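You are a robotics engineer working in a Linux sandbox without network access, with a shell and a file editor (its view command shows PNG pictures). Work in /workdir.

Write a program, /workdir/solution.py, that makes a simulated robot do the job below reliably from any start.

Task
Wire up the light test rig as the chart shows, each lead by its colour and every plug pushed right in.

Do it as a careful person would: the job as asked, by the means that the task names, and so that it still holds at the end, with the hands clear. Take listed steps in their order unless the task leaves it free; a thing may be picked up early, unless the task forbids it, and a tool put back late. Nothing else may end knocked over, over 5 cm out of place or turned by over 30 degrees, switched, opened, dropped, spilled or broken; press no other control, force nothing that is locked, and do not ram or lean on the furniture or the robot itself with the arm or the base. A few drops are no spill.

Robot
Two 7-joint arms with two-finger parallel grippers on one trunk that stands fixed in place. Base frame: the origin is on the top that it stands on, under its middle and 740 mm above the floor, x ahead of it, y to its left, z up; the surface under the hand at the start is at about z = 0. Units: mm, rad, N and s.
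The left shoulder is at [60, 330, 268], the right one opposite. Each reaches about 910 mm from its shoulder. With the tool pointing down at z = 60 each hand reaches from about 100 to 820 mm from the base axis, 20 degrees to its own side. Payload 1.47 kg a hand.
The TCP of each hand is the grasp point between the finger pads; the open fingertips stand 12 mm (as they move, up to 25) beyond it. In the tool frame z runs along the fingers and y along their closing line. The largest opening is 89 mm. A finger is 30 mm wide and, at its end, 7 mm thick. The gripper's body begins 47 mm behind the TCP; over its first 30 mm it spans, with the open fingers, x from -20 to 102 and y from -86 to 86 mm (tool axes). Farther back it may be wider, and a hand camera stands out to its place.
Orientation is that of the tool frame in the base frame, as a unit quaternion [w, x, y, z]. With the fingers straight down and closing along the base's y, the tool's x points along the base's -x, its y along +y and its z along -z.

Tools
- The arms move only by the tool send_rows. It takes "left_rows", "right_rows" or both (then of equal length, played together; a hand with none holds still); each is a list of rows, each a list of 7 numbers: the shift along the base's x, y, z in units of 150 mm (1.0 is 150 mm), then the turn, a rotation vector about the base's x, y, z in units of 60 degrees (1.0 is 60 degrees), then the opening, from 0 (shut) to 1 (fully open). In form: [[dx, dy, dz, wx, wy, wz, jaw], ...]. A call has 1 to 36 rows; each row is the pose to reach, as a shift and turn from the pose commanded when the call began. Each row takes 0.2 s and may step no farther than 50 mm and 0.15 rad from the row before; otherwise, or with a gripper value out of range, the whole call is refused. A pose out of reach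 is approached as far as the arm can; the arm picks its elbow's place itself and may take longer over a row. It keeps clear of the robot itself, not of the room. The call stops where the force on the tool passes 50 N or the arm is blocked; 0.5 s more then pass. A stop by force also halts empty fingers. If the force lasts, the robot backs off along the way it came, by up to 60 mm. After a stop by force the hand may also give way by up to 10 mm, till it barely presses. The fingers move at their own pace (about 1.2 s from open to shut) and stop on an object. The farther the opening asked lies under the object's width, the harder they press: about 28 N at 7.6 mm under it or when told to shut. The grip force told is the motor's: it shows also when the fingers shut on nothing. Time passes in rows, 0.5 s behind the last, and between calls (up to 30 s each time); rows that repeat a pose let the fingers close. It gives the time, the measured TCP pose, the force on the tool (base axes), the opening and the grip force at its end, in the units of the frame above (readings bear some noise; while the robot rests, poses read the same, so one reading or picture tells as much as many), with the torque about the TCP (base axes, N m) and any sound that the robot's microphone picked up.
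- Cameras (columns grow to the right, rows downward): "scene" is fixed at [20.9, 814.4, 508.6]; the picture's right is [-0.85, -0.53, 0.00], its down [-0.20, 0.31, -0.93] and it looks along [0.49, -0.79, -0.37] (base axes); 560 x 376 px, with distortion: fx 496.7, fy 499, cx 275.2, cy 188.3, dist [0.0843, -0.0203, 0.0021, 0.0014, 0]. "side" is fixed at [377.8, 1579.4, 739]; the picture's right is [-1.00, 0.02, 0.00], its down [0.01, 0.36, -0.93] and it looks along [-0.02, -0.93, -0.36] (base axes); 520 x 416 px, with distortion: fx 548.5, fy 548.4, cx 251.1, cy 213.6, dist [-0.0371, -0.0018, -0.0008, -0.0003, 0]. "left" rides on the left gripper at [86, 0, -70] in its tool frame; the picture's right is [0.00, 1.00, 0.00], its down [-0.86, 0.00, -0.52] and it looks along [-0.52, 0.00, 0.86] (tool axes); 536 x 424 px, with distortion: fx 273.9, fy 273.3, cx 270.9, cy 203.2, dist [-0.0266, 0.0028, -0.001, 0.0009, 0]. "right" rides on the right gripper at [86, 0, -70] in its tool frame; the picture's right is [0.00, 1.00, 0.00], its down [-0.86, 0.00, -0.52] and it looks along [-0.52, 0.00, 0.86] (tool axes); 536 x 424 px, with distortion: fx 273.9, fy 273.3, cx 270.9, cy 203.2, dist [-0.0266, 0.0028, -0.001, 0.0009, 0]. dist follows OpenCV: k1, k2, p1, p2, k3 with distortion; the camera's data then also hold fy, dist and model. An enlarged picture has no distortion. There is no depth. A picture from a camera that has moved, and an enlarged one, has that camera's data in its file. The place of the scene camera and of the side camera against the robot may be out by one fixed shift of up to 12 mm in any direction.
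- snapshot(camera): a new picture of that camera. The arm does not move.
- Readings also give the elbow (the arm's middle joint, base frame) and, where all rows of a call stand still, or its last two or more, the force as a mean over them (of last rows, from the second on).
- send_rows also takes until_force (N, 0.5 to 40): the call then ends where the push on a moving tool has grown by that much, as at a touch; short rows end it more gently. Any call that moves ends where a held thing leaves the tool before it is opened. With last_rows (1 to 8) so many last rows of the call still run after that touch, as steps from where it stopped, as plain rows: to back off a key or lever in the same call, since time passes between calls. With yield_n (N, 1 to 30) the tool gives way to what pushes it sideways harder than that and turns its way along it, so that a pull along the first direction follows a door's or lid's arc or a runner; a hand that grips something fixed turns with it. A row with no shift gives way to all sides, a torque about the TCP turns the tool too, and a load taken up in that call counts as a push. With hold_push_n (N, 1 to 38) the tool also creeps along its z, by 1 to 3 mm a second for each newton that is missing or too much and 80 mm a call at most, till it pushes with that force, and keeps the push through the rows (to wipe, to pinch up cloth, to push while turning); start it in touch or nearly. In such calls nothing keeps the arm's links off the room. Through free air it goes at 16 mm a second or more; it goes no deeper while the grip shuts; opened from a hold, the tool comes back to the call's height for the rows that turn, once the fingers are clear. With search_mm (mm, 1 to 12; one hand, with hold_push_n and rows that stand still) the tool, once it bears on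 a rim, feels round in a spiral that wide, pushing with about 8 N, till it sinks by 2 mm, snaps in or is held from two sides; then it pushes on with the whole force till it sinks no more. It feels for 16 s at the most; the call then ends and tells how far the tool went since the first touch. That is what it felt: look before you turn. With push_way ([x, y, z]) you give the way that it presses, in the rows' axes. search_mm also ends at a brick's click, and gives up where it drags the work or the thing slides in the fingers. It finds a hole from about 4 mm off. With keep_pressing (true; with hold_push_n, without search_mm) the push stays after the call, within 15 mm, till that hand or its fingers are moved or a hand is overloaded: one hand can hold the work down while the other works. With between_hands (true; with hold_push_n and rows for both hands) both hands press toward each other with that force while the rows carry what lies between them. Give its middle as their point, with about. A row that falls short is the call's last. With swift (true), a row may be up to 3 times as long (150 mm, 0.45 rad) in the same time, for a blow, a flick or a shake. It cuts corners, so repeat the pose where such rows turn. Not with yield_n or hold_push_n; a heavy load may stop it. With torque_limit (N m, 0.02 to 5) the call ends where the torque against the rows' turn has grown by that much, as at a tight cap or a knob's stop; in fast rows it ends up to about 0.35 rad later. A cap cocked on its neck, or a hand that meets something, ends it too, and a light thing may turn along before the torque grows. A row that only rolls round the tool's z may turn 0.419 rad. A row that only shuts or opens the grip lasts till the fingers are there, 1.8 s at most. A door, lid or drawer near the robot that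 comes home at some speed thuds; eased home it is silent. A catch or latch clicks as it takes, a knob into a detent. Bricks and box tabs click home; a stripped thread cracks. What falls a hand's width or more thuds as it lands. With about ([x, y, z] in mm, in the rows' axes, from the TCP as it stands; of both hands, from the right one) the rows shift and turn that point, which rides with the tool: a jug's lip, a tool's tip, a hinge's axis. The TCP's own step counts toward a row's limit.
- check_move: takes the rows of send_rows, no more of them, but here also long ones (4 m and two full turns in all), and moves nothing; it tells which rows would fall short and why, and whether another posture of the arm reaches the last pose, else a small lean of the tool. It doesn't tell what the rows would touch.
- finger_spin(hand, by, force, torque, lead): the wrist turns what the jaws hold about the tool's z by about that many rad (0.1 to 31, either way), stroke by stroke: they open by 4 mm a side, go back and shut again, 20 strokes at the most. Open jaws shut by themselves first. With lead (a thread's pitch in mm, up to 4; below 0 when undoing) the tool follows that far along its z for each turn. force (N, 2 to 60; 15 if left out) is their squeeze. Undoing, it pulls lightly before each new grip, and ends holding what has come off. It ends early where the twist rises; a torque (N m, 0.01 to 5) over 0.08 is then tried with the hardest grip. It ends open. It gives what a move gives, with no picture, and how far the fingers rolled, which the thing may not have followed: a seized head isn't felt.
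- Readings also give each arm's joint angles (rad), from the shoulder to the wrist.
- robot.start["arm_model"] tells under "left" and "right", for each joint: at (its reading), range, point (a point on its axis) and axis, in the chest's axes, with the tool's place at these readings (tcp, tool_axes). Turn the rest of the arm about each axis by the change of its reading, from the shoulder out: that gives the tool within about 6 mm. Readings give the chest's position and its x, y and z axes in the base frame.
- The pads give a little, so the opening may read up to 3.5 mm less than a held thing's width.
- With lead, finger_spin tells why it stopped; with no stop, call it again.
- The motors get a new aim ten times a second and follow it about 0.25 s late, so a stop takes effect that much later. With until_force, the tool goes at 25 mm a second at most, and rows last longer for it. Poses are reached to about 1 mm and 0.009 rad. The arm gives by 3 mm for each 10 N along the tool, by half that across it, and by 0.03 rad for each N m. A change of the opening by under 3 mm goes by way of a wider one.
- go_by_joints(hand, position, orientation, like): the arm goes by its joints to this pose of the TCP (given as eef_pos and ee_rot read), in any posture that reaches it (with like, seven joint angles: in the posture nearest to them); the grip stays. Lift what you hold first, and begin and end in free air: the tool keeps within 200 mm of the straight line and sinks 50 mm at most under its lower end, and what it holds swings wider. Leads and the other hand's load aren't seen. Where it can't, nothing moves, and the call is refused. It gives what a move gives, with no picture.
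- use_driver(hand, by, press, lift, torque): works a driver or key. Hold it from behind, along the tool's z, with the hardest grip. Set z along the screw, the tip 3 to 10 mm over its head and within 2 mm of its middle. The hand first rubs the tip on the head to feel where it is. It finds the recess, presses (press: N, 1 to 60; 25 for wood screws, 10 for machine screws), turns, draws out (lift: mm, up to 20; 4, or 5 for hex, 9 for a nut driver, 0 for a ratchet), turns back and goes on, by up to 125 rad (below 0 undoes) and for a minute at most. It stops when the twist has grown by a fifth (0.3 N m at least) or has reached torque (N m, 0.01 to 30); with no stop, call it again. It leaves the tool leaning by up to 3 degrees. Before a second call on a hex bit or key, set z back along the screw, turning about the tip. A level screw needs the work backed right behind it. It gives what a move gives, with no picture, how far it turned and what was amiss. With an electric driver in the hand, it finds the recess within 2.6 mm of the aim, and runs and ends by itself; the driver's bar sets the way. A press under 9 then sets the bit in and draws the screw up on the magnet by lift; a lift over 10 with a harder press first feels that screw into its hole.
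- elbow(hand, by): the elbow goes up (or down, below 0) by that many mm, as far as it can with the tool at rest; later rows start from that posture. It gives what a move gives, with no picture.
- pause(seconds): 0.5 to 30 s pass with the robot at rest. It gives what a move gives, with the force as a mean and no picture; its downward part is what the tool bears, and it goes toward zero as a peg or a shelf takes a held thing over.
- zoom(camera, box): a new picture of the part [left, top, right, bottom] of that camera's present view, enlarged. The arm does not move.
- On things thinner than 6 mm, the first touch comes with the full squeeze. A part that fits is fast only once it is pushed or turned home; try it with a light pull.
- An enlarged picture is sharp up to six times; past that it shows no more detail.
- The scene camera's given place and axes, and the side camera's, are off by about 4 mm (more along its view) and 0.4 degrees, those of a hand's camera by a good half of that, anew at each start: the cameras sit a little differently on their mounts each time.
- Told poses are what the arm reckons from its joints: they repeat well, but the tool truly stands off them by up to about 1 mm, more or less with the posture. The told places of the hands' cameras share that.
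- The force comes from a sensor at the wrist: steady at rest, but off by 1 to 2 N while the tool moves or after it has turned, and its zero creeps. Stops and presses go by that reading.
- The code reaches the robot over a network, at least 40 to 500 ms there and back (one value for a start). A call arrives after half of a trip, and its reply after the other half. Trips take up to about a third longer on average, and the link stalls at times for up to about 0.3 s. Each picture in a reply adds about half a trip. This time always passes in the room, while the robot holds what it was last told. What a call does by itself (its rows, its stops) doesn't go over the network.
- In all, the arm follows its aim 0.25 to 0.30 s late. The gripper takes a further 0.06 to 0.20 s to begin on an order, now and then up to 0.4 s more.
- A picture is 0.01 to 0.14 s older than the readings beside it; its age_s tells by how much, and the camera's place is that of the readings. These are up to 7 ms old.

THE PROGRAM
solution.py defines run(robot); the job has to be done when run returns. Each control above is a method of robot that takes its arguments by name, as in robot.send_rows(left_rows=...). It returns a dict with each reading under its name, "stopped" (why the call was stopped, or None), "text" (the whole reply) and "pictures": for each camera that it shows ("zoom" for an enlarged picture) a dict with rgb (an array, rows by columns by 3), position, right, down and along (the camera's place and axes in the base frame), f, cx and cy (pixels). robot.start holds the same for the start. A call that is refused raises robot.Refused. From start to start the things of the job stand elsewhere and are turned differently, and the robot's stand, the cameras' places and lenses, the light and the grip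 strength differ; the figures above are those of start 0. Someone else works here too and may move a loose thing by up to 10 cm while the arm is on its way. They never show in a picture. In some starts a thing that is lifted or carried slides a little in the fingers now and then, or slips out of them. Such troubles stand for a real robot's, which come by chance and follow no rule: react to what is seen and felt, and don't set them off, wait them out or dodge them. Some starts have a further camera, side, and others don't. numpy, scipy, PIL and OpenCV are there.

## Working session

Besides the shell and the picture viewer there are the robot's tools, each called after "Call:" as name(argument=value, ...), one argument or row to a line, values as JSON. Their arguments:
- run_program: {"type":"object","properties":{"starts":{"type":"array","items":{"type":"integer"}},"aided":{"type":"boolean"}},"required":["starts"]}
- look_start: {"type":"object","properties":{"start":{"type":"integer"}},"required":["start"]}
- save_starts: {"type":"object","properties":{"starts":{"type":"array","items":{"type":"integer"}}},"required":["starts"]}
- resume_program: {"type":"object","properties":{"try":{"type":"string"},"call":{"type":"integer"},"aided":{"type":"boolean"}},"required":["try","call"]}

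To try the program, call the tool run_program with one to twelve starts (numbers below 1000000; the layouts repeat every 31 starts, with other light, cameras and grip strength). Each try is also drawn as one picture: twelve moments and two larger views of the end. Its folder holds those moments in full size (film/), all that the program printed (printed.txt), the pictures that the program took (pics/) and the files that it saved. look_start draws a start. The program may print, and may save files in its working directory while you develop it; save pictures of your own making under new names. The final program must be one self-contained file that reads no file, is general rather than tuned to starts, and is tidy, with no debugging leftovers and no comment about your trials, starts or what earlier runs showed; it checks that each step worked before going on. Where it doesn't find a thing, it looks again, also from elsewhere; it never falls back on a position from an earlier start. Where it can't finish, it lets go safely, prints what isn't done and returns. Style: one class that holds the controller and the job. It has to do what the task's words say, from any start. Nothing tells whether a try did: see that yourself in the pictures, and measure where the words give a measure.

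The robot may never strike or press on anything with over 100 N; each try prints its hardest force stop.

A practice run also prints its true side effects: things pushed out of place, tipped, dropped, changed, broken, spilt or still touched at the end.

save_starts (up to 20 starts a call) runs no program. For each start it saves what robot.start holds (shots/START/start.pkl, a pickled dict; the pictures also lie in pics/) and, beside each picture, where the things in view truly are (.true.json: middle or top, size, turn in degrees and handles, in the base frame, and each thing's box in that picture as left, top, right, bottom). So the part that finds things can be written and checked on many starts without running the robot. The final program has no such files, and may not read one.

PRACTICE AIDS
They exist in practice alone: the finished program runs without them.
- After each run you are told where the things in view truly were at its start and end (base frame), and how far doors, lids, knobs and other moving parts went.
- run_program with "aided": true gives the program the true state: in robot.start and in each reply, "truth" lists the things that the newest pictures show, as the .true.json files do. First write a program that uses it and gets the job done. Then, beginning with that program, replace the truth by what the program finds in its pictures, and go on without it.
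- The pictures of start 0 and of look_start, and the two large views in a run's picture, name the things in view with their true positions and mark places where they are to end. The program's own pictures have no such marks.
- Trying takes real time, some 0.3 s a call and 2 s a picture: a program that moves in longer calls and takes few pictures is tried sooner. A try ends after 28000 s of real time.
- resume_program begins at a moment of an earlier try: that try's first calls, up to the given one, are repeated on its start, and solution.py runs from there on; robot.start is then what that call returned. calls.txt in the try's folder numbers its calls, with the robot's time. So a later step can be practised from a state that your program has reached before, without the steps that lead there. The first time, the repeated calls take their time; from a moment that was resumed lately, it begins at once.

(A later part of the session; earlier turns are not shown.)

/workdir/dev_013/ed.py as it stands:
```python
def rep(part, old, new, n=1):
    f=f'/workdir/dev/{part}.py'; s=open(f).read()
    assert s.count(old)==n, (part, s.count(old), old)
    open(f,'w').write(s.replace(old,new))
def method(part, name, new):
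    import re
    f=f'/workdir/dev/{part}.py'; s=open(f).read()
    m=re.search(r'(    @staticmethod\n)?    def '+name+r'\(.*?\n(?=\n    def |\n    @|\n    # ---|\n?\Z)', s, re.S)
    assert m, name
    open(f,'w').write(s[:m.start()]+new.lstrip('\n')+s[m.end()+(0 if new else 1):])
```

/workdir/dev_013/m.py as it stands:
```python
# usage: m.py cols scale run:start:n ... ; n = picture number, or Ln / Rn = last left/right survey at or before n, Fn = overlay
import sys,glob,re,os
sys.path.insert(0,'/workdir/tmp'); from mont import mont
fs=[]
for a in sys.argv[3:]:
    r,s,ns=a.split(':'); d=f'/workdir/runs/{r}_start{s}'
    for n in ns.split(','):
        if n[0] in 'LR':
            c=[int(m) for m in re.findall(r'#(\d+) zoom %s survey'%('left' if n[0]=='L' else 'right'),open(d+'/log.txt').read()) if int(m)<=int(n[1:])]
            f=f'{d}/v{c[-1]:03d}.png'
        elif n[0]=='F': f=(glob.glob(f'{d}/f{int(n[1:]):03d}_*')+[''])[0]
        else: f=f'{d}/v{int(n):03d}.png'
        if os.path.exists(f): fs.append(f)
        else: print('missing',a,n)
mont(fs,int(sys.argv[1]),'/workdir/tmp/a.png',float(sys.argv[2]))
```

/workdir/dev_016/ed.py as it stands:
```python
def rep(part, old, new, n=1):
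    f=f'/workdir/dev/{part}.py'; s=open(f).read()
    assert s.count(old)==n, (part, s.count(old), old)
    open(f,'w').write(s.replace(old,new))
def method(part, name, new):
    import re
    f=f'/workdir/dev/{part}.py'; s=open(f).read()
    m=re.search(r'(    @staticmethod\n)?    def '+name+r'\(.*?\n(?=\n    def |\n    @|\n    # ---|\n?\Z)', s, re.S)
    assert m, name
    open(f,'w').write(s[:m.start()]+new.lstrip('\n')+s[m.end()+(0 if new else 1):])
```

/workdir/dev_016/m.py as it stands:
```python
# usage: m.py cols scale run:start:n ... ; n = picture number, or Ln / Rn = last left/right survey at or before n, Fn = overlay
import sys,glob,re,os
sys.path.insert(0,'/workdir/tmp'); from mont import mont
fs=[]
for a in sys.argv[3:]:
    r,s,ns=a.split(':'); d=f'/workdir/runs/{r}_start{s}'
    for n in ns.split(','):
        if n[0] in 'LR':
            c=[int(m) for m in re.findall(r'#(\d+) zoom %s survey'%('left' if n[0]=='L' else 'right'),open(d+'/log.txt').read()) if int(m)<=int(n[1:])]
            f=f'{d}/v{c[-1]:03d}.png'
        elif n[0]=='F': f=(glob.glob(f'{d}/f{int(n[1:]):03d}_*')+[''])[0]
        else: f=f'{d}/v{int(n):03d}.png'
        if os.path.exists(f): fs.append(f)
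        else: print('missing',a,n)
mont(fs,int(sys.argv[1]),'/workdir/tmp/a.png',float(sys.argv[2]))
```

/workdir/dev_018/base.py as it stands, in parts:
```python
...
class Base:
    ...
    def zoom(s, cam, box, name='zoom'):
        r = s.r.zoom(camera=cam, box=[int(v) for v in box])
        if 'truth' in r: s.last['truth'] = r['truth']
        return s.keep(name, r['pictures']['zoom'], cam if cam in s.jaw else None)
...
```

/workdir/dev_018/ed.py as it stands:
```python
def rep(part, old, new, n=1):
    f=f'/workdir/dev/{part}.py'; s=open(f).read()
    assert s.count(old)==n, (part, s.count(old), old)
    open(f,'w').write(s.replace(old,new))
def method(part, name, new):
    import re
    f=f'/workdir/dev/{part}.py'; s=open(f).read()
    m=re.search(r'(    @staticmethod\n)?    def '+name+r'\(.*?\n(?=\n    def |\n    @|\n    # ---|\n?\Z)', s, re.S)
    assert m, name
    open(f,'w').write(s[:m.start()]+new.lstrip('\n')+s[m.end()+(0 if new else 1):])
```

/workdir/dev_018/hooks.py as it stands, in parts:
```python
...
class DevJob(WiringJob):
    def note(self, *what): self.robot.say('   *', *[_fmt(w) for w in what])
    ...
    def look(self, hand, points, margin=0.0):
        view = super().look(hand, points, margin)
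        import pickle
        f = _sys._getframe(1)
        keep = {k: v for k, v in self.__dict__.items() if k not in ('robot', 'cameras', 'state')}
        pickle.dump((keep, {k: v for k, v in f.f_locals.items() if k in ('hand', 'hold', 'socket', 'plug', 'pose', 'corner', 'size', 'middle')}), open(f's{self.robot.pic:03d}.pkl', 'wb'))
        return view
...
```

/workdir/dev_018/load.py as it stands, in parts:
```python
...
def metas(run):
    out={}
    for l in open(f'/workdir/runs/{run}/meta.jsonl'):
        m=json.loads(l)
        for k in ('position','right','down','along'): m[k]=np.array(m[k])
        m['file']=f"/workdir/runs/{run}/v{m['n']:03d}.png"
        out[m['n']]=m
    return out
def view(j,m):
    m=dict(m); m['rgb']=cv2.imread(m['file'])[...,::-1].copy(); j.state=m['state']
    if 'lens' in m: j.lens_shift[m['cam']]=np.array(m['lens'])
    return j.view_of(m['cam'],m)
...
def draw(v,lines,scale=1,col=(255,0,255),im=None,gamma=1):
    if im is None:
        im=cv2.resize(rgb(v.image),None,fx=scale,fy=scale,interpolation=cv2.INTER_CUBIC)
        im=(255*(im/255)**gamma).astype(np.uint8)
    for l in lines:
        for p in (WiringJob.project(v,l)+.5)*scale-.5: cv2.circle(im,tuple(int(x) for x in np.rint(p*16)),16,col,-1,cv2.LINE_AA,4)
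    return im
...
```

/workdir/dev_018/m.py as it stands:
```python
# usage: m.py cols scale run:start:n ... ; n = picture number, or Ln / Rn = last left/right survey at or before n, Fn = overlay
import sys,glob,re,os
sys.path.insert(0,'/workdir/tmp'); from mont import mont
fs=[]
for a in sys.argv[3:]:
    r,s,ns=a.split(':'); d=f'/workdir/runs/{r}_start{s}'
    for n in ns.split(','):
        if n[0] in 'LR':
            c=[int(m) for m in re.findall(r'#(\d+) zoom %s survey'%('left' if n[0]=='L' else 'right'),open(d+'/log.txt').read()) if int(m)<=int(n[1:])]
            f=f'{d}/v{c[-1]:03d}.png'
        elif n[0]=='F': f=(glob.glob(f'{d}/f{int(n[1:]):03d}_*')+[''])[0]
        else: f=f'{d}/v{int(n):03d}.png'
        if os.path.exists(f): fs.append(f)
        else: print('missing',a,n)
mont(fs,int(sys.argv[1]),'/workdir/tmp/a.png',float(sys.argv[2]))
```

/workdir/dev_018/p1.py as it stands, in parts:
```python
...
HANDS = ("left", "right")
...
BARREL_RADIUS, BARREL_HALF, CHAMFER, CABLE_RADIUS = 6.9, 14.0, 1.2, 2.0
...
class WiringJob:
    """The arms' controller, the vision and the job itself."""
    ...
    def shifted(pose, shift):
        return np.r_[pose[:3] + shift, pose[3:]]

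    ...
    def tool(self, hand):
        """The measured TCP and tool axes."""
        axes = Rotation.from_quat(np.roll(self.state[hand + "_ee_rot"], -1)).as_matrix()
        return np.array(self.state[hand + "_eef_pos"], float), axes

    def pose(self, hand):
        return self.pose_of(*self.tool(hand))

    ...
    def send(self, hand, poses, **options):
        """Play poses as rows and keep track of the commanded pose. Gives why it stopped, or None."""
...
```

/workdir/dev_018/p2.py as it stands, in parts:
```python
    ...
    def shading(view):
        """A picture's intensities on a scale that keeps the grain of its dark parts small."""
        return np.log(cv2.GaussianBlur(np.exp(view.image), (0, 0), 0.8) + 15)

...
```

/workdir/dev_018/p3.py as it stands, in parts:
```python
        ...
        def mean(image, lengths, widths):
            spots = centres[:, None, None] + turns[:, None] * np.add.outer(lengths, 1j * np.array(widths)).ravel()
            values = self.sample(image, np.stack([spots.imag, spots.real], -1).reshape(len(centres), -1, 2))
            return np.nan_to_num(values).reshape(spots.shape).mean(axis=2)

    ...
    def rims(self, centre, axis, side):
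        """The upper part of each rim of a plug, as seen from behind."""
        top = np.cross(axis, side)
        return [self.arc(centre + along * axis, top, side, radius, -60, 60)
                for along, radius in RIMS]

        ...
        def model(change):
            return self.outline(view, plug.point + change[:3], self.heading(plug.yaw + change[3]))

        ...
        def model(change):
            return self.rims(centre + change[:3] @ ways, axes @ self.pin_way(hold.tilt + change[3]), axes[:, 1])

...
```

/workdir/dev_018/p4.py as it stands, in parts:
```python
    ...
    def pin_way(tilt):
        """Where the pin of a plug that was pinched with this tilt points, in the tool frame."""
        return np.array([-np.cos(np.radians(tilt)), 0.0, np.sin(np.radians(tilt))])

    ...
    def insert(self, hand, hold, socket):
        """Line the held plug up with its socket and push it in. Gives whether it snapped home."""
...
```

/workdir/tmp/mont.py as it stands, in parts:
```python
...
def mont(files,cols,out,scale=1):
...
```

```bash
cd /workdir && grep -E "push<|pushed" runs/018_start11/log.txt | cut -c1-330; echo; grep -E "push<|pushed" runs/018_start12/log.txt | cut -c1-330 | head -8; echo; sed -n '/^#109 /,/^#122 /p' runs/018_start11/log.txt | cut -c1-260
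```

```text
#39 t=65.1 (96) left push<insert n=8 [431.7 259.1 43.1 -0.4 3.3 -0.8] F[4.6 -2.6 -0.3] w14.1 q[0.8 -0.00 -0.7 2.6 -0.00 0.5 -3.0] ['heard: snap', 'stopped in row 8 (left hand): it sank and bears again, or is held from two sides; the commanded pose is now th']
   * pushed True 7.65 [10.6 -0.5 1.5 -0.2 -2.9 -0.8]
#56 t=98.2 (151) right push<insert n=8 [435.9 109.6 44.0 0.4 3.2 -1.6] F[-4.2 -0.7 0.9] w13.6 q[0.7 0.6 0.20 1.8 -0.20 0.8 -2.1] ['heard: snap', 'stopped in row 8 (right hand): it sank and bears again, or is held from two sides; the commanded pose is now t']
   * pushed True 10.33 [13.3 -0.07 0.6 0.6 -2.8 -1.7]
#76 t=134.9 (216) right push<insert n=8 [434.3 -110.3 43.4 -0.13 3.6 -0.5] F[-3.7 -0.6 0.9] w13.6 q[0.5 0.10 0.00 2.4 -0.10 0.5 -2.5] ['heard: snap', 'stopped in row 8 (right hand): it sank and bears again, or is held from two sides; the commanded pose is now t']
   * pushed True 10.39 [13.5 0.5 1.0 0.02 -2.4 -0.5]
#113 t=210.2 (339) left push<insert n=8 [429.6 48.6 45.6 0.3 2.3 2.2] F[2.1 -1.2 -0.4] w13.6 q[0.4 0.20 0.20 2.3 -0.20 0.6 -2.3] ['stopped in row 8 (left hand): it sank and bears again, or is held from two sides; the commanded pose is now th']
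   * pushed False 5.12 [8.1 -0.4 3.9 0.4 -3.7 2.1]
#191 t=352.7 (578) left push<insert n=8 [427.5 49.5 42.3 -0.6 2.1 -0.10] F[-3.3 1.5 0.7] w13.6 q[0.8 0.20 -0.10 2.3 0.00 0.6 -2.5] ['heard: snap', 'stopped in row 8 (left hand): it sank and bears again, or is held from two sides; the commanded pose is now th']
   * pushed True 6.20 [8.7 0.18 2.5 -0.4 -6.7 -0.12]
#213 t=402.6 (654) right push<insert n=8 [432.9 -340.3 43.2 -0.3 4.2 11.7] F[-3.5 -0.8 0.00] w14.1 q[-0.3 -0.00 0.20 2.6 0.4 0.5 2.7] ['heard: snap', 'stopped in row 8 (right hand): it sank and bears again, or is held from two sides; the commanded pose is now t']
   * pushed True 14.49 [17.5 -0.06 1.4 -0.11 -1.9 -0.3]
#230 t=439.7 (705) left push<insert n=8 [432.1 -231.0 43.7 0.5 3.8 0.9] F[4.6 -2.8 -0.5] w14.1 q[0.8 0.9 0.4 1.2 -0.4 1.1 -1.9] ['heard: snap', 'stopped in row 8 (left hand): it sank and bears again, or is held from two sides; the commanded pose is now th']
   * pushed True 13.29 [16.3 -0.02 1.6 0.6 -2.2 1.1]
#247 t=475.8 (764) right push<insert n=8 [434.1 -400.2 43.2 -0.4 3.9 -0.3] F[-4.7 -0.6 1.1] w14.1 q[1.3 -0.4 -1.6 2.6 -0.7 0.6 -2.8] ['heard: snap', 'stopped in row 8 (right hand): it sank and bears again, or is held from two sides; the commanded pose is now t']
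   * pushed True 16.07 [19.1 0.5 0.9 -0.2 -2.1 -0.12]
#278 t=534.8 (893) left push<insert n=8 [425.9 -10.7 46.0 -0.3 8.6 0.7] F[-3.5 0.7 0.5] w14.1 q[0.9 0.3 -0.20 2.2 -0.10 0.5 -2.2] ['stopped in row 8 (left hand): it sank and bears again, or is held from two sides; the commanded pose is now th']
   * pushed False 6.95 [10.0 1.0 3.9 -0.15 -2.3 0.8]
#282 t=544.5 (912) left push<insert n=8 [428.6 -11.1 44.5 -0.03 10.2 0.9] F[-3.0 1.1 0.00] w14.1 q[0.9 0.3 -0.20 2.2 -0.20 0.5 -2.2] ['stopped in row 8 (left hand): it sank and bears again, or is held from two sides; the commanded pose is now th']
   * pushed False 9.60 [12.6 -0.09 3.4 0.11 -4.6 1.0]
#415 t=844.5 (1316) left push<insert n=8 [432.3 -10.8 43.0 -0.3 3.4 0.8] F[3.1 -2.5 0.20] w13.6 q[0.5 0.4 0.3 2.1 -0.20 0.7 -2.2] ['heard: snap', 'stopped in row 8 (left hand): it sank and bears again, or is held from two sides; the commanded pose is now th']
   * pushed True 13.58 [16.6 0.4 1.1 -0.17 -2.6 0.7]

#42 t=71.9 (117) left push<insert n=8 [434.7 309.8 43.5 -0.4 3.5 11.6] F[-0.8 0.00 -1.3] w13.6 q[0.5 -0.00 -0.4 2.6 -0.4 0.5 -2.7] ['heard: snap', 'stopped in row 8 (left hand): it sank and bears again, or is held from two sides; the commanded pose is now th']
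   * pushed True 11.06 [13.7 0.19 0.9 -0.4 -2.5 -0.2]
#59 t=104.3 (168) right push<insert n=8 [433.5 160.7 43.7 0.07 2.7 -2.1] F[-0.10 1.1 1.3] w13.6 q[0.8 0.7 0.20 1.6 -0.3 0.9 -2.1] ['heard: snap', 'stopped in row 8 (right hand): it sank and bears again, or is held from two sides; the commanded pose is now t']
   * pushed True 10.22 [13.2 -0.6 2.1 0.10 -3.3 -2.1]
#82 t=157.4 (252) left push<insert n=8 [433.8 -290.3 45.0 0.3 -0.3 -9.9] F[-1.6 -0.4 -0.6] w13.6 q[1.2 1.0 -0.3 1.1 0.5 1.0 -2.3] ['heard: snap', 'stopped in row 8 (left hand): it sank and bears again, or is held from two sides; the commanded pose is now th']
   * pushed True 15.23 [18.5 1.0 2.8 0.3 -3.6 2.1]
#99 t=193.2 (307) left push<insert n=8 [434.6 -180.4 44.3 -0.17 3.6 2.1] F[-0.9 0.00 -0.3] w14.0 q[0.8 0.8 0.3 1.5 -0.3 1.0 -2.0] ['heard: snap', 'stopped in row 8 (left hand): it sank and bears again, or is held from two sides; the commanded pose is now th']
   * pushed True 15.66 [18.7 0.6 1.3 -0.13 -2.4 2.1]

#109 zoom left see_socket<insert [('yellow plug', [417.0, 4.0, 78.0], -93.0, 74)]
   * socket 4 [454.2 50.5 42.0] [449.7 47.7 45.7] 0.84
#110 zoom left see_hold<check_hold<insert [('yellow plug', [417.0, 4.0, 78.0], -93.0, 74)]
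   * hold [-6.7 0.00 1.0] [-0.18 0.3 0.02 -1.7] 0.59
#111 t=200.1 (319) left insert n=3 [417.4 49.4 56.9 0.12 6.0 0.11] F[2.8 -1.1 -0.7] w13.6 q 
#112 t=201.2 (322) left settle<insert n=2 [422.1 48.6 41.5 0.12 5.8 0.11] F[2.9 -1.3 -0.6] w13.6 q 
#113 t=210.2 (339) left push<insert n=8 [429.6 48.6 45.6 0.3 2.3 2.2] F[2.1 -1.2 -0.4] w13.6 q[0.4 0.20 0.20 2.3 -0.20 0.6 -2.3] ['stopped in row 8 (left hand): it sank and bears again, or is held from two sides; the commanded pose is now th']
   * pushed False 5.12 [8.1 -0.4 3.9 0.4 -3.7 2.1]
#114 t=212.1 (344) left insert n=5 [413.5 48.7 45.7 0.3 2.2 2.2] F[2.8 -1.4 -0.4] w13.6 q 
#115 zoom left see_hold<check_hold<insert [('yellow plug', [421.0, 49.0, 49.0], -94.0, 73)]
   * hold [-6.6 0.3 1.1] [3.3 -0.4 1.2 14.3] 0.64
#116 t=214.8 (351) left lay_down n=6 [357.9 -44.1 58.1 -0.00 2.1 -0.11] F[3.0 -1.0 -0.7] w13.6 q[0.6 0.3 0.3 2.2 -0.20 0.7 -2.1] 
#117 t=215.9 (354) left lower_onto<lay_down n=2 [356.8 -44.7 29.1 -0.12 2.1 -0.11] F[2.8 -1.3 -0.10] w13.6 q 
#118 t=217.7 (357) left lower_onto<lay_down n=5 [357.1 -44.7 10.3 -0.12 2.1 -0.11] F[0.10 0.10 -0.10] w13.6 q 
#119 t=219.1 (360) left set_opening n=1 [357.0 -44.6 10.4 -0.12 1.9 -0.11] F[-0.20 0.20 0.10] w25.3 q 
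#120 t=223.1 (366) left park<let_go n=15 [270.1 56.3 548.8 -0.3 0.00 -0.2] F[-0.5 0.20 0.10] w25.3 q[0.5 -0.10 0.3 1.1 0.00 2.1 -2.3] 
#121 t=224.7 (369) left swing<park<let_go n=0 [288.1 271.4 571.4 8.5 -17.8 -0.07] F[-0.4 0.3 0.6] w25.3 q[0.20 -0.10 -0.10 0.9 0.10 2.6 -2.7] 
#122 t=225.9 (370) right swing<park<let_go n=0 [288.3 -271.2 570.5 -8.5 -17.9 -0.06] F[-1.9 0.3 0.00] w25.5 q[0.3 -0.10 -0.20 0.9 0.10 2.6 -2.7] 
```

```bash
cd /workdir && for r in 016 017 018; do for d in runs/${r}_start*; do echo -n "$(basename $d): "; grep "pushed" $d/log.txt | awk '{printf "%s%s/%s,%s ", substr($3,1,1), substr($4,1,4), $6, $7}'; echo; done; done
```

```text
016_start0: T11.6/0.4,-0.8 T10.1/0.06,1.1 T15.4/-0.2,-0.3 T15.2/0.4,-0.19 T14.3/0.4,0.8 T14.2/0.5,0.10 T9.41/-0.13,2.1 T9.45/-0.3,0.7 
016_start1: T10.6/-0.16,0.5 T15.1/-0.7,0.8 T15.2/-0.6,0.3 T14.2/0.09,1.1 F10.3/-0.5,1.2 T17.0/-0.00,-0.4 T9.15/-0.01,1.7 T9.93/-0.9,1.9 T10.9/-0.12,0.8 
016_start12: T9.72/0.07,0.17 T8.89/0.5,1.2 T14.1/0.07,1.9 T14.0/0.7,0.9 T14.1/0.5,1.1 T9.59/-0.13,1.1 T9.63/0.7,1.2 
016_start2: T14.5/-0.18,0.8 T15.8/0.3,1.1 T9.05/-0.09,1.1 T9.73/-0.2,1.1 T9.12/0.7,-0.11 T8.50/-1.1,1.8 
016_start3: T9.55/0.5,2.2 T15.5/-0.08,-0.18 T14.7/-0.5,0.9 T10.3/-0.07,0.8 T14.9/0.5,0.07 T14.4/-0.03,0.8 T10.1/0.11,1.7 
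016_start4: T11.0/-0.3,0.5 T9.68/-0.12,2.7 T16.3/-0.6,0.6 T13.5/-0.13,0.4 T15.8/0.5,-0.9 T8.41/-0.08,1.1 T8.74/-0.2,1.3 T16.2/0.12,0.3 
016_start6: T8.78/-0.9,1.3 T9.97/0.02,0.7 T13.5/0.3,2.1 T14.4/-0.17,-0.01 T9.81/-0.4,0.5 T8.71/-0.4,1.4 
016_start8: T13.8/0.8,0.9 T12.9/0.9,1.9 T13.5/0.6,0.7 T14.5/-0.01,0.4 T8.91/0.02,0.7 T9.82/0.8,1.1 T8.84/0.15,1.0 T9.60/0.9,1.0 
017_start0: T10.5/0.00,-0.3 T11.0/0.10,0.10 T16.3/-0.5,-0.10 T16.5/0.6,0.07 T14.3/0.10,0.3 T15.0/0.8,-0.4 
017_start1: T14.8/-0.9,0.3 T13.9/-0.5,1.3 T15.0/0.5,0.7 T14.7/-0.16,0.6 T10.1/-0.8,1.0 T10.2/-0.6,0.3 
017_start10: T10.0/-0.02,0.7 T9.66/0.10,2.0 T13.8/0.5,0.2 T13.6/0.17,1.2 T9.41/-0.5,1.2 T9.20/0.3,1.0 T14.5/0.6,1.4 F11.7/-0.16,1.6 F12.1/0.4,2.6 F12.9/0.07,3.5 T15.0/0.2,0.7 
017_start11: T7.78/-0.3,1.3 T9.75/-0.3,1.0 T9.10/-0.06,1.0 T12.9/0.18,1.3 T13.6/0.4,1.2 T13.6/0.5,0.9 T9.89/-0.07,1.5 T14.6/0.08,0.6 
017_start12: T9.65/0.02,0.9 T8.96/-0.6,1.1 T13.7/1.1,1.6 T13.5/0.3,1.6 T8.81/-0.2,1.2 T13.5/0.4,1.2 T14.5/0.5,0.9 T9.37/-1.2,1.3 
017_start13: T9.82/0.06,1.3 T11.2/0.2,0.5 T12.1/0.2,4.3 T9.07/0.2,-0.9 T14.4/-0.02,1.3 T13.5/0.5,2.6 T15.5/0.4,-0.3 T12.6/0.05,1.6 
017_start2: T15.8/0.03,0.08 T15.4/-0.4,1.1 T17.8/-0.12,-0.8 T8.74/-0.08,1.6 T9.75/0.3,0.8 T9.83/0.12,0.4 T7.86/-0.7,1.4 
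017_start3: T15.3/-0.10,0.6 T15.6/0.2,0.5 T10.1/0.02,0.9 T10.1/0.3,0.4 T14.8/-0.3,0.5 T14.4/-0.11,0.7 T9.97/0.03,0.3 T10.8/0.5,0.4 
017_start5: T8.73/-0.05,0.6 T10.8/0.08,0.9 T14.2/0.3,1.2 T14.0/0.19,1.0 T9.99/0.00,0.7 T9.41/-0.5,0.4 T15.5/0.06,0.7 T14.7/-0.7,-0.3 
017_start6: T8.97/-0.4,1.4 T13.6/0.5,1.0 T12.6/0.8,2.7 T10.2/0.02,-0.11 T9.96/0.09,0.6 T15.0/0.2,0.3 F2.58/-0.03,-0.6 F4.06/-0.3,0.19 T14.0/-0.9,1.6 T9.82/0.4,1.0 
017_start7: T15.4/-0.2,0.3 T14.1/-0.3,0.6 T14.1/0.14,0.6 T10.4/-0.10,1.1 T10.6/0.2,0.9 T10.5/-0.5,1.1 T9.61/0.01,0.7 
017_start9: T9.99/-0.6,1.1 T9.23/-0.10,2.0 T14.9/0.6,0.7 T15.6/0.06,1.3 T9.22/0.2,1.3 T8.85/0.10,2.0 T13.7/0.8,0.5 T15.2/0.8,1.4 
018_start0: T10.6/0.2,-0.06 T10.3/0.4,0.8 T11.6/0.8,0.08 T10.2/-0.3,0.5 T14.8/-0.12,-0.6 T16.1/0.01,0.3 T15.0/-0.11,0.5 T14.6/0.4,0.3 
018_start1: T15.8/-1.2,-0.16 T16.1/-0.7,0.3 T12.8/0.06,0.5 T11.9/-0.15,0.8 T11.1/-0.17,-0.07 T13.1/-0.6,1.7 T17.2/0.3,1.5 T15.3/0.05,0.3 
018_start11: T7.65/-0.5,1.5 T10.3/-0.07,0.6 T10.3/0.5,1.0 F5.12/-0.4,3.9 T6.20/0.18,2.5 T14.4/-0.06,1.4 T13.2/-0.02,1.6 T16.0/0.5,0.9 F6.95/1.0,3.9 F9.60/-0.09,3.4 T13.5/0.4,1.1 
018_start12: T11.0/0.19,0.9 T10.2/-0.6,2.1 T15.2/1.0,2.8 T15.6/0.6,1.3 T10.8/-0.7,0.5 T11.1/0.7,1.0 T16.0/0.3,0.7 T16.0/0.06,0.8 T11.0/0.4,0.8 
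018_start13: T10.5/0.2,1.4 T10.2/0.11,-0.2 T10.3/-0.4,0.17 T9.74/0.3,1.0 T15.5/0.3,1.8 T15.6/0.5,1.2 T17.4/0.7,0.9 T14.8/0.2,1.4 
018_start14: T8.43/-0.07,1.0 T9.40/0.13,0.8 T10.1/-0.10,1.0 T10.8/0.3,1.9 T15.1/-0.3,1.9 T14.3/0.03,1.1 T16.9/0.7,0.14 T15.0/-0.3,0.8 
018_start15: T10.9/0.7,1.0 T12.3/0.09,0.9 T12.1/-0.3,1.9 T11.0/-0.08,0.9 T15.5/0.04,1.3 T14.8/1.0,1.6 T16.0/-0.01,0.5 T16.0/0.3,0.9 
018_start2: T14.9/0.5,-0.13 T15.1/0.15,0.7 T11.4/-0.3,1.5 T10.9/0.3,0.8 T10.3/0.03,-0.15 T10.8/-1.2,1.6 T16.8/0.7,0.9 T14.8/0.3,0.9 
018_start3: T12.9/-0.02,-0.12 T12.7/0.10,0.8 T16.5/0.11,-0.3 T16.9/-0.16,1.4 T10.9/0.00,0.7 T11.0/-0.09,1.3 T15.1/0.09,0.3 T17.2/-0.3,0.2 
018_start4: T11.4/-0.05,0.4 T11.1/-0.4,0.9 T16.1/-0.16,-0.8 T17.2/-0.6,0.5 T10.9/-0.06,1.4 T11.1/0.4,1.5 T15.6/0.3,0.8 T15.2/0.14,0.9 
018_start7: T15.8/-0.13,-0.6 T16.3/-0.5,0.6 T9.13/-0.3,0.6 T10.0/0.3,1.8 T10.8/-0.6,-0.10 T9.67/0.3,0.8 T14.5/0.2,0.4 T14.3/0.4,0.6 
018_start9: T10.6/-0.19,1.4 T9.55/-0.7,1.4 T14.9/0.6,0.8 T15.3/0.6,0.9 T9.26/0.13,0.9 T10.1/0.2,1.3 T14.4/0.4,0.5 T13.9/0.8,1.1 
```

```bash
cd /workdir && ls runs/00[2-7]* | head -50; for r in 003 004 005 006 007; do echo == $r; grep -iE "snap|until|touch" runs/${r}_*/printed.txt | cut -c1-200 | head -8; done; grep -A22 "def push" dev_010/p4.py dev_013/p4.py | cut -c1-170 | head -70
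```

```text
runs/002_start0:
000_chart.pkl
001_face.pkl
002_zoom.pkl
003_zoom.pkl
004_zoom.pkl
005_top.pkl
006_zoom.pkl
007_zoom.pkl
008_zoom.pkl
009_face.pkl
010_zoom.pkl
011_zoom.pkl
012_zoom.pkl
013_top.pkl
014_zoom.pkl
015_zoom.pkl
016_zoom.pkl
017_snap.pkl
018_snap.pkl
calls.txt
film
film.png
pics
printed.txt
solution.py

runs/003_start0:
000_side14.pkl
calls.txt
film
film.png
pics
printed.txt
solution.py

runs/004_start0:
000_side14.pkl
001_side14.pkl
002_snap.pkl
003_sidetip.pkl
004_front14.pkl
005_front14.pkl
006_fronttip.pkl
007_front30.pkl
008_front30.pkl
009_front62.pkl
010_front62.pkl
011_mast.pkl
012_zoom.pkl
== 003
== 004
== 005
== 006
== 007
t=66.0 left to [418.3 162.   60.4] err [14.4 -1.4  0.3] rot [-1.48  3.05 -0.18] F [-0.8, 0.0, 0.6] T [0.0, -0.01, 0.01] w 13.6 g 27.5 ['heard: snap', 'stopped in row 4 (left hand): it sank and bears a
dev_010/p4.py:    def push(self, hand, **options):
dev_010/p4.py-        """Press toward the rig. Gives whether a plug was heard to snap in and stay."""
dev_010/p4.py-        self.send(hand, [self.pose_of(*self.aim[hand])] * 4, hold_push_n=PUSH_FORCE, push_way=self.face.inward.tolist(), **options)
dev_010/p4.py-        heard = self.state["text"].partition("heard:")[2].partition("\n")[0]
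dev_010/p4.py-        return heard.rfind("snap") > heard.rfind("pop")
dev_010/p4.py-
dev_010/p4.py-    def insert(self, hand, hold, socket):
dev_010/p4.py-        """Line the held plug up with its socket and push it in. Gives whether its pin went into the hole."""
dev_010/p4.py-        roll = self.pose(hand)[5]
dev_010/p4.py-        for shift in (np.zeros(3), 20 * UP - 20 * self.face.inward):
dev_010/p4.py-            if shift.any():
dev_010/p4.py-                self.nudge(hand, self.shifted(self.pose(hand), shift))
dev_010/p4.py-            point, found = self.see_socket(hand, socket)
dev_010/p4.py-            if found > 0.35:
dev_010/p4.py-                socket.point = point
dev_010/p4.py-                break
dev_010/p4.py-        for _ in range(3):
dev_010/p4.py-            hold = self.check_hold(hand, hold)
dev_010/p4.py-            if hold is None or not self.fits(self.before_socket(hold, socket, -PIN_LENGTH[socket.colour], roll), 14):
dev_010/p4.py-                return False
dev_010/p4.py-            near = self.before_socket(hold, socket, 3, roll)
dev_010/p4.py-            if self.pose(hand)[2] > near[2] + 15:
dev_010/p4.py-                self.nudge(hand, self.shifted(near, 15 * UP - 5 * self.face.inward))
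--
dev_013/p4.py:    def push(self, hand, **options):
dev_013/p4.py-        """Press toward the rig. Gives whether a plug was heard to snap in and stay."""
dev_013/p4.py-        self.send(hand, [self.pose_of(*self.aim[hand])] * 4, hold_push_n=PUSH_FORCE, push_way=self.face.inward.tolist(), **options)
dev_013/p4.py-        heard = self.state["text"].partition("heard:")[2].partition("\n")[0]
dev_013/p4.py-        return heard.rfind("snap") > heard.rfind("pop")
dev_013/p4.py-
dev_013/p4.py-    def insert(self, hand, hold, socket):
dev_013/p4.py-        """Line the held plug up with its socket and push it in. Gives whether its pin went into the hole."""
dev_013/p4.py-        roll = self.pose(hand)[5]
dev_013/p4.py-        for shift in (np.zeros(3), 20 * UP - 20 * self.face.inward):
dev_013/p4.py-            if shift.any():
dev_013/p4.py-                self.nudge(hand, self.shifted(self.pose(hand), shift))
dev_013/p4.py-            point, found = self.see_socket(hand, socket)
dev_013/p4.py-            if found > 0.35:
dev_013/p4.py-                socket.point = point
dev_013/p4.py-                break
dev_013/p4.py-        for _ in range(3):
dev_013/p4.py-            hold = self.check_hold(hand, hold)
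dev_013/p4.py-            if hold is None or not self.fits(self.before_socket(hold, socket, -PIN_LENGTH[socket.colour], roll), 14):
dev_013/p4.py-                return False
dev_013/p4.py-            near = self.before_socket(hold, socket, 3, roll)
dev_013/p4.py-            if self.pose(hand)[2] > near[2] + 15:
dev_013/p4.py-                self.nudge(hand, self.shifted(near, 15 * UP - 5 * self.face.inward))
```

```bash
cd /workdir && sed -n 110,115p runs/018_start11/calls.txt | cut -c1-150; cat dev/p1.py dev/p2.py dev/p3.py dev/p4.py > solution.py; cat >> solution.py <<'EOF'


import pickle
def run(robot):
    j = WiringJob.__new__(WiringJob); j.robot = robot; j.state = robot.start
    j.aim = {h: j.tool(h) for h in HANDS}; j.opening = {'left': 0.0, 'right': 25.0}; j.heard = []; j.bumps = 0; j.trail = {h: [] for h in HANDS}
    h = 'left'; near = j.pose(h); near[4] = 6.0
    for dy, dz in ((0, 0), (0, -1.5), (1.5, 0), (0, 1.5), (-1.5, 0), (0, -3), (3, 0)):
        base = j.shifted(near, [0, dy, dz])
        j.send(h, [j.shifted(base, [-3, 0, 0]), base, base]); f0 = np.array(j.state[h + '_force']); out = []
        for x in np.arange(1.5, 22, 1.5):
            n = len(j.heard)
            j.send(h, [j.shifted(base, [x, 0, 0])]); f = np.array(j.state[h + '_force']) - f0; p = j.pose(h) - base
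            out.append(f"{p[0]:.1f}:{-f[0]:.0f}/{f[1]:.0f}/{f[2]:.0f}" + ('S' if j.heard[n:] else ''))
            if j.heard[n:] or -f[0] > (17 if p[0] > 4.5 else 9): break
        print(dy, dz, ' '.join(out), np.round(p[1:], 1))
        j.send(h, [j.shifted(base, [v, 0, 0]) for v in np.arange(x, -4, -1.5)])
EOF
```

```text
110 198.4 s zoom
111 200.1 s send_rows
112 201.2 s send_rows
113 210.2 s send_rows
114 212.1 s send_rows
115 212.3 s zoom
```

Call:
resume_program(
  try="018_start11",
  call=112,
  aided=true,
)

```text
start 11: the program ran to its end; ended at 324 s after 100 calls; force stops 0; side effects: rig yellow lead b is still touched; picture: runs/019_start11/film.png
truly, at the start (base frame, mm): red lead middle [225.0, -292.0, 3.0]; red plug middle [214.0, -185.0, 7.0], turned -6.0 degrees; red plug middle [254.0, -189.0, 7.0], turned -5.0 degrees; yellow lead middle [333.0, 135.0, 4.0]; yellow plug middle [350.0, 26.0, 7.0], turned -161.0 degrees; yellow plug middle [386.0, 47.0, 7.0], turned -159.0 degrees; blue lead middle [387.0, -284.0, 3.0]; blue plug middle [374.0, -176.0, 7.0], turned 178.0 degrees; blue plug middle [414.0, -179.0, 7.0], turned -4.0 degrees; black lead middle [289.0, 147.0, 3.0]; black plug middle [190.0, 11.0, 7.0], turned -30.0 degrees; black plug middle [227.0, -9.0, 7.0], turned -29.0 degrees; cartridge fuse middle [374.0, 404.0, 19.0], turned -90.0 degrees; cartridge fuse middle [329.0, 404.0, 19.0], turned -90.0 degrees; red link plug middle [275.0, 408.0, 26.0], turned -90.0 degrees; red link plug middle [225.0, 408.0, 26.0], turned -90.0 degrees
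truly, at the end (base frame, mm): red lead middle [343.0, 186.0, 24.0]; red plug middle [441.0, 260.0, 42.0], turned 90.0 degrees; red plug middle [440.0, 110.0, 43.0], turned 100.0 degrees; yellow lead middle [343.0, -19.0, 33.0]; yellow plug middle [441.0, -110.0, 42.0], turned -88.0 degrees; yellow plug middle [425.0, 53.0, 47.0], turned -91.0 degrees; blue lead middle [387.0, -284.0, 3.0]; blue plug middle [374.0, -176.0, 7.0], turned 178.0 degrees; blue plug middle [414.0, -179.0, 7.0], turned -4.0 degrees; black lead middle [317.0, 126.0, 3.0]; black plug middle [190.0, 11.0, 7.0], turned 153.0 degrees; black plug middle [269.0, -39.0, 8.0], turned -82.0 degrees; cartridge fuse middle [374.0, 404.0, 19.0], turned -90.0 degrees; cartridge fuse middle [329.0, 404.0, 19.0], turned -90.0 degrees; red link plug middle [275.0, 408.0, 26.0], turned -90.0 degrees; red link plug middle [225.0, 408.0, 26.0], turned -90.0 degrees
0 0 1.8:0/-0/0 2.6:-0/-0/-0 4.0:2/-0/1 4.4:6/1/2 4.5:9/2/5 4.5:11/2/6 4.7:14/3/8 4.7:16/3/9 4.9:19/4/11 [-0.1  1.2 -0.3 -0.5  0.4]
0 -1.5 0.3:-0/0/0 2.3:-0/0/-0 3.4:0/0/0 5.6:-0/0/0 5.9:1/-0/1 6.5:4/0/2 6.7:6/0/3 6.8:9/2/4 6.8:13/2/6 6.9:15/2/7 7.0:18/4/8 [-0.  -0.2 -0.2 -0.7  0.5]
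1.5 0 1.1:-0/0/0 2.6:-0/-0/-0 3.9:0/0/-0 5.7:0/0/-0 6.6:1/-1/-2 6.9:2/-2/-2 8.2:3/-1/-1 8.8:5/-0/0 9.7:6/-1/0 10.2:8/-0/1 10.6:10/-0/2 11.0:13/1/4 11.4:15/2/4 15.0:25/0/5S [-1.  -1.5 -0.6 -0.4  0.1]
0 1.5 0.8:0/0/0 2.4:0/0/-0 3.8:0/0/0 5.9:-0/0/0 6.6:1/0/-0 7.5:1/1/-2 8.0:4/2/-3 9.1:5/2/-3 9.7:7/3/-1 10.0:9/4/-1 10.8:10/4/0 11.2:12/4/1 11.4:14/3/2 15.0:25/5/2S [ 0.2 -2.8 -0.1 -0.7  0.3]
-1.5 0 -4.4:0/0/-0 -3.2:0/-0/-0 -1.5:0/0/-0 0.0:0/-0/-0 1.7:0/-0/-0 3.5:1/-0/-0 4.5:0/-0/-0 6.1:1/-0/-0 6.3:3/-0/0 6.2:5/0/1 11.5:15/3/4 11.9:16/3/4 15.0:15/4/3S [ 1.7 -0.9 -0.1 -0.7  0.9]
0 -3 4.1:0/0/-0 6.1:2/3/4 7.0:1/0/2 7.7:3/0/3 8.7:4/2/4 9.6:6/2/5 9.9:8/2/6 10.4:10/2/7 10.8:12/2/8 11.1:13/2/8 12.0:16/4/10 14.3:12/1/6S [ 0.2  1.9 -0.3 -0.2  0.1]
3 0 4.0:-0/-0/0 6.0:-0/-0/-0 6.4:1/-1/-0 6.5:4/0/1 7.3:4/-2/-1 8.4:4/-4/-3 9.4:5/-4/-2 10.1:8/-3/-0 10.3:9/-3/-0 11.0:12/-2/1 11.2:13/-2/2 11.7:16/-2/3 14.2:14/-2/1S [-2.6 -1.1 -0.5 -0.6  0.1]
```

```bash
cd /workdir && cat > tmp/ht.py <<'EOF'
exec(open('/workdir/dev/load.py').read())
import glob,re
for d in sorted(glob.glob(f'/workdir/runs/{sys.argv[1]}_start*')):
    run=d.split('/')[-1]; M=metas(run); L=open(d+'/log.txt').read(); out=[]
    j=WiringJob.__new__(WiringJob)
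    for k,m in M.items():
        if not m['who'].startswith('see_hold'): continue
        keep,loc=pickle.load(open(f'{d}/s{k:03d}.pkl','rb')); j.__dict__.update(keep); v=view(j,m); h=m['cam']
        g=re.search(rf'#{k} zoom.*\n.*hold \[(.*?)\] \[(.*?)\]',L); ch=np.array(g.group(2).split(),float)
        point,axes=j.pose(h)[:3],j.tool(h)[1]; c=point+axes@loc['hold'].offset; s=(c-v.position)/np.linalg.norm(c-v.position)
        c=c+ch[:3]@np.array([np.cross(s,axes[:,1]),axes[:,1],s])
        T=[np.array(t['centre']) for t in m['truth'] if t['name'].endswith(' plug') and np.linalg.norm(np.array(t['centre'])-c)<15]
        if T: out.append(f'{k}:'+','.join(f'{x:.0f}' for x in T[0]-c))
    print(run,' '.join(out))
EOF
python3 tmp/ht.py 018; python3 dev/m.py 4 0.75 018:11:F104,F109,F110,F115,F269,F274,F275,F280
```

```text
018_start0 36:-0,-0,1 53:-1,0,0 72:0,0,-0 89:0,-0,0 113:3,0,1 134:2,0,1 155:2,0,0 200:3,0,0
018_start1 38:2,-0,0 59:4,1,0 79:-1,-1,1 112:1,1,-0 133:1,0,1 165:0,-1,-1 182:2,-0,0 216:4,-0,0
018_start11 36:1,0,-1 53:-2,0,1 71:-1,1,0 110:0,0,4 115:-2,0,3 186:5,1,-2 210:2,1,-1 227:4,0,-1 244:1,-0,0 275:1,0,4 280:2,1,5 284:-2,0,3 412:4,0,-0
018_start12 38:-1,-0,-1 56:-0,-0,-1 77:2,-0,-1 96:2,-1,-1 118:-1,0,-1 190:-1,-0,0 208:1,0,0 225:1,0,-1 315:-1,-0,-1
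018_start13 36:-0,-0,-1 55:-1,-0,1 74:-1,-1,1 94:-1,0,-0 114:1,-1,1 133:1,0,-0 151:1,-1,0 168:2,-0,-1
018_start14 39:0,0,-1 77:-0,0,0 96:-0,1,0 129:1,0,-1 150:4,0,0 167:4,0,-1 185:2,0,-0 204:2,1,-0
018_start15 38:1,-0,-1 57:0,0,-0 76:0,0,0 114:0,-0,-1 133:3,-1,0 151:4,-0,-1 171:3,-0,-0 190:3,-1,0
018_start2 38:3,-1,-0 55:2,-1,0 72:-1,-1,-1 90:0,-1,0 107:0,-1,1 124:0,-1,-0 141:1,-1,-0 158:3,-1,0
018_start3 36:-1,0,1 53:0,-0,0 73:1,-1,2 91:2,0,1 110:-1,-0,0 129:1,-0,-0 352:2,0,1 369:1,0,2
018_start4 38:-0,-1,1 83:-0,0,-0 104:2,-0,1 126:1,-1,1 146:-0,0,-1 165:1,0,-1 183:3,0,-1 215:3,-1,1
018_start7 38:1,0,1 59:0,-0,1 80:0,-0,0 99:-1,-0,1 119:-1,-0,0 138:-0,-0,0 155:3,-1,1 186:2,-0,-0
018_start9 36:-0,0,0 54:1,1,0 71:2,0,-0 90:2,-0,-0 110:0,-0,-0 127:-1,-0,-0 158:2,0,-0 175:3,-0,-1
```

View /workdir/tmp/a.png

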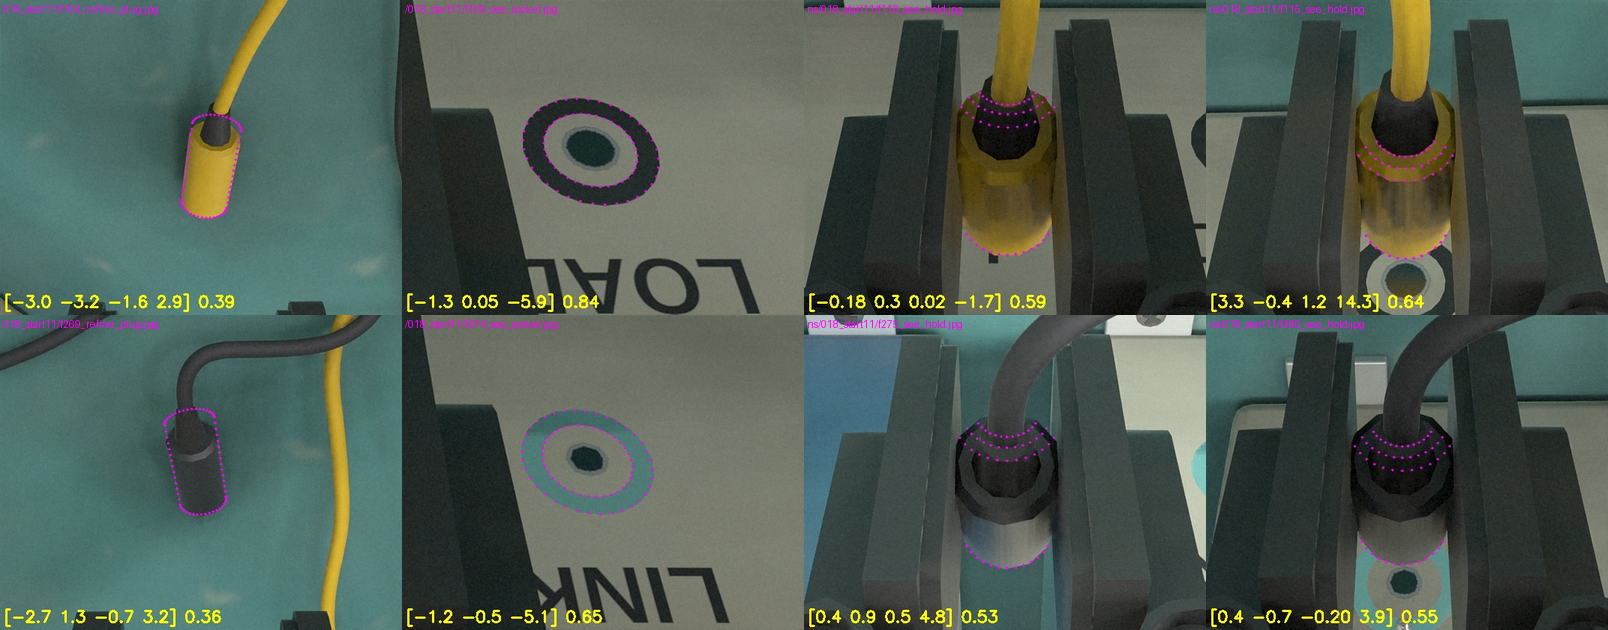

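```bash
cd /workdir && python3 - <<'EOF'
exec(open('dev/ed.py').read())
method('p3','see_hold','''
    def see_hold(self, hand, hold):
        """How the plug lies in the fingers, given how it is thought to. Its lead may have held its tail up."""
        point, axes = self.pose(hand)[:3], self.tool(hand)[1]
        view = self.look(hand, point + axes @ hold.offset, 22)
        nose = point + axes @ (hold.offset + BARREL_HALF * self.pin_way(hold.tilt))
        sight = (nose - view.position) / np.linalg.norm(nose - view.position)
        ways = np.array([np.cross(sight, axes[:, 1]), axes[:, 1], sight])

        def centre_and_axis(change):
            axis = axes @ self.pin_way(hold.tilt + change[3])
            return nose + change[:3] @ ways - BARREL_HALF * axis, axis

        change, found = self.fit(view, self.shading(view), lambda change: self.rims(*centre_and_axis(change), ways[1]),
                                 [2.0, 0.6, 1.0, 14.0], 0.04)
        self.note("hold", hold.offset, change, found)
        return Item(offset=(centre_and_axis(change)[0] - point) @ axes, tilt=hold.tilt + change[3], found=found)
''')
EOF
cat > tmp/ht2.py <<'EOF'
exec(open('/workdir/dev/load.py').read())
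import glob,re
from multiprocessing import Pool
class J(WiringJob):
    def fit(s,view,image,model,spread,knee):
        b,f=super().fit(view,image,model,spread,knee); s.im=draw(view,model(b),gamma=0.7); return b,f
def one(d):
    run=d.split('/')[-1]; M=metas(run); L=open(d+'/log.txt').read(); out=[]; st=[]
    j=J.__new__(J)
    for k,m in M.items():
        if not m['who'].startswith('see_hold'): continue
        keep,loc=pickle.load(open(f'{d}/s{k:03d}.pkl','rb')); j.__dict__.update(keep); v=view(j,m); h=m['cam']; j.look=lambda *a:v
        g=re.search(rf'#{k} zoom.*\n.*hold \[(.*?)\] \[(.*?)\] (.*)',L); ch=np.array(g.group(2).split(),float)
        H=j.see_hold(h,loc['hold']); c=j.pose(h)[:3]+j.tool(h)[1]@H.offset; dt=H.tilt-loc['hold'].tilt
        T=[np.array(t['centre']) for t in m['truth'] if t['name'].endswith(' plug') and np.linalg.norm(np.array(t['centre'])-c)<15]
        dz=(T[0]-c)[2] if T else 0; st.append((dz,dt-ch[3]))
        if abs(dz)>1.9 or abs(dt-ch[3])>2.5 or abs(dt)>5:
            out.append(f'{k}: dz{dz:.1f} tilt {ch[3]:.0f}->{dt:.0f} f{g.group(3)}->{H.found:.2f};'); cv2.imwrite(f'/workdir/tmp/h_{run[1:3]}_{run[9:]}_{k}.png',j.im[...,::-1])
    return run+' '+' '.join(out) if out else '', st
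if __name__=='__main__':
    os.system('rm -f /workdir/tmp/h_*')
    with Pool(2) as p: R=p.map(one,sum((sorted(glob.glob(f'/workdir/runs/{r}_start*')) for r in sys.argv[1:]),[]))
    print('\n'.join(r[0] for r in R if r[0])); S=np.array(sum((r[1] for r in R),[])); print(len(S),S.mean(0),S.std(0))
EOF
time python3 tmp/ht2.py 016 017 018
```

```text
016_start0 36: dz1.9 tilt -0->-1 f0.73->0.72; 175: dz0.7 tilt -5->-5 f0.73->0.73;
016_start1 154: dz1.0 tilt 4->12 f0.52->0.57; 161: dz1.1 tilt 7->7 f0.65->0.66;
016_start6 222: dz1.3 tilt -7->-7 f0.76->0.76;
017_start10 142: dz0.6 tilt -5->-5 f0.59->0.58;
017_start2 108: dz2.9 tilt -2->-2 f0.67->0.67;
017_start3 58: dz1.9 tilt -5->-6 f0.65->0.65;
017_start6 174: dz-4.1 tilt 2->2 f0.58->0.57; 181: dz-1.3 tilt -10->-14 f0.52->0.65; 185: dz-1.9 tilt -5->-5 f0.69->0.69;
018_start11 110: dz1.1 tilt -2->15 f0.59->0.69; 115: dz0.3 tilt 14->15 f0.64->0.72; 186: dz-2.4 tilt 3->3 f0.68->0.68; 275: dz0.2 tilt 5->22 f0.53->0.67; 280: dz1.6 tilt 4->17 f0.55->0.65; 284: dz1.8 tilt 13->13 f0.62->0.69;
264 [0.1  0.19] [0.86 1.76]
real	0m17.171s
user	0m31.951s
sys	0m0.658s
```

```bash
cd /workdir && python3 - <<'EOF'
import sys; sys.path.insert(0,'tmp'); from mont import mont
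import glob
fs=['tmp/h_18_11_110.png','tmp/h_18_11_275.png','tmp/h_16_1_154.png','tmp/h_17_6_174.png','tmp/h_17_6_181.png','tmp/h_17_2_108.png','tmp/h_18_11_186.png','tmp/h_17_10_142.png']
mont(fs,4,'tmp/a.png',0.7)
EOF
python3 dev/sum.py 017 10 6 | grep PF | cut -c1-250
```

```text
#165 plan left black [281 -116 6] [276 -121 7 50 6 0] 5 15 z7.5 S59 H58/1.9 PF2.5(-0.03 -0.6) H52/-9.7 PF4.0(-0.3 0.19) H69/-5.2
#152 plan left black [293 2 6] [288 -2 7 50 6 0] 5 15 z7.5 S62 H59/-0.6 PF11.7(-0.16 1.6) H68/-0.6 PF12.1(0.4 2.6) H68/-1.4 PF12.9(0.07 3.5)
```

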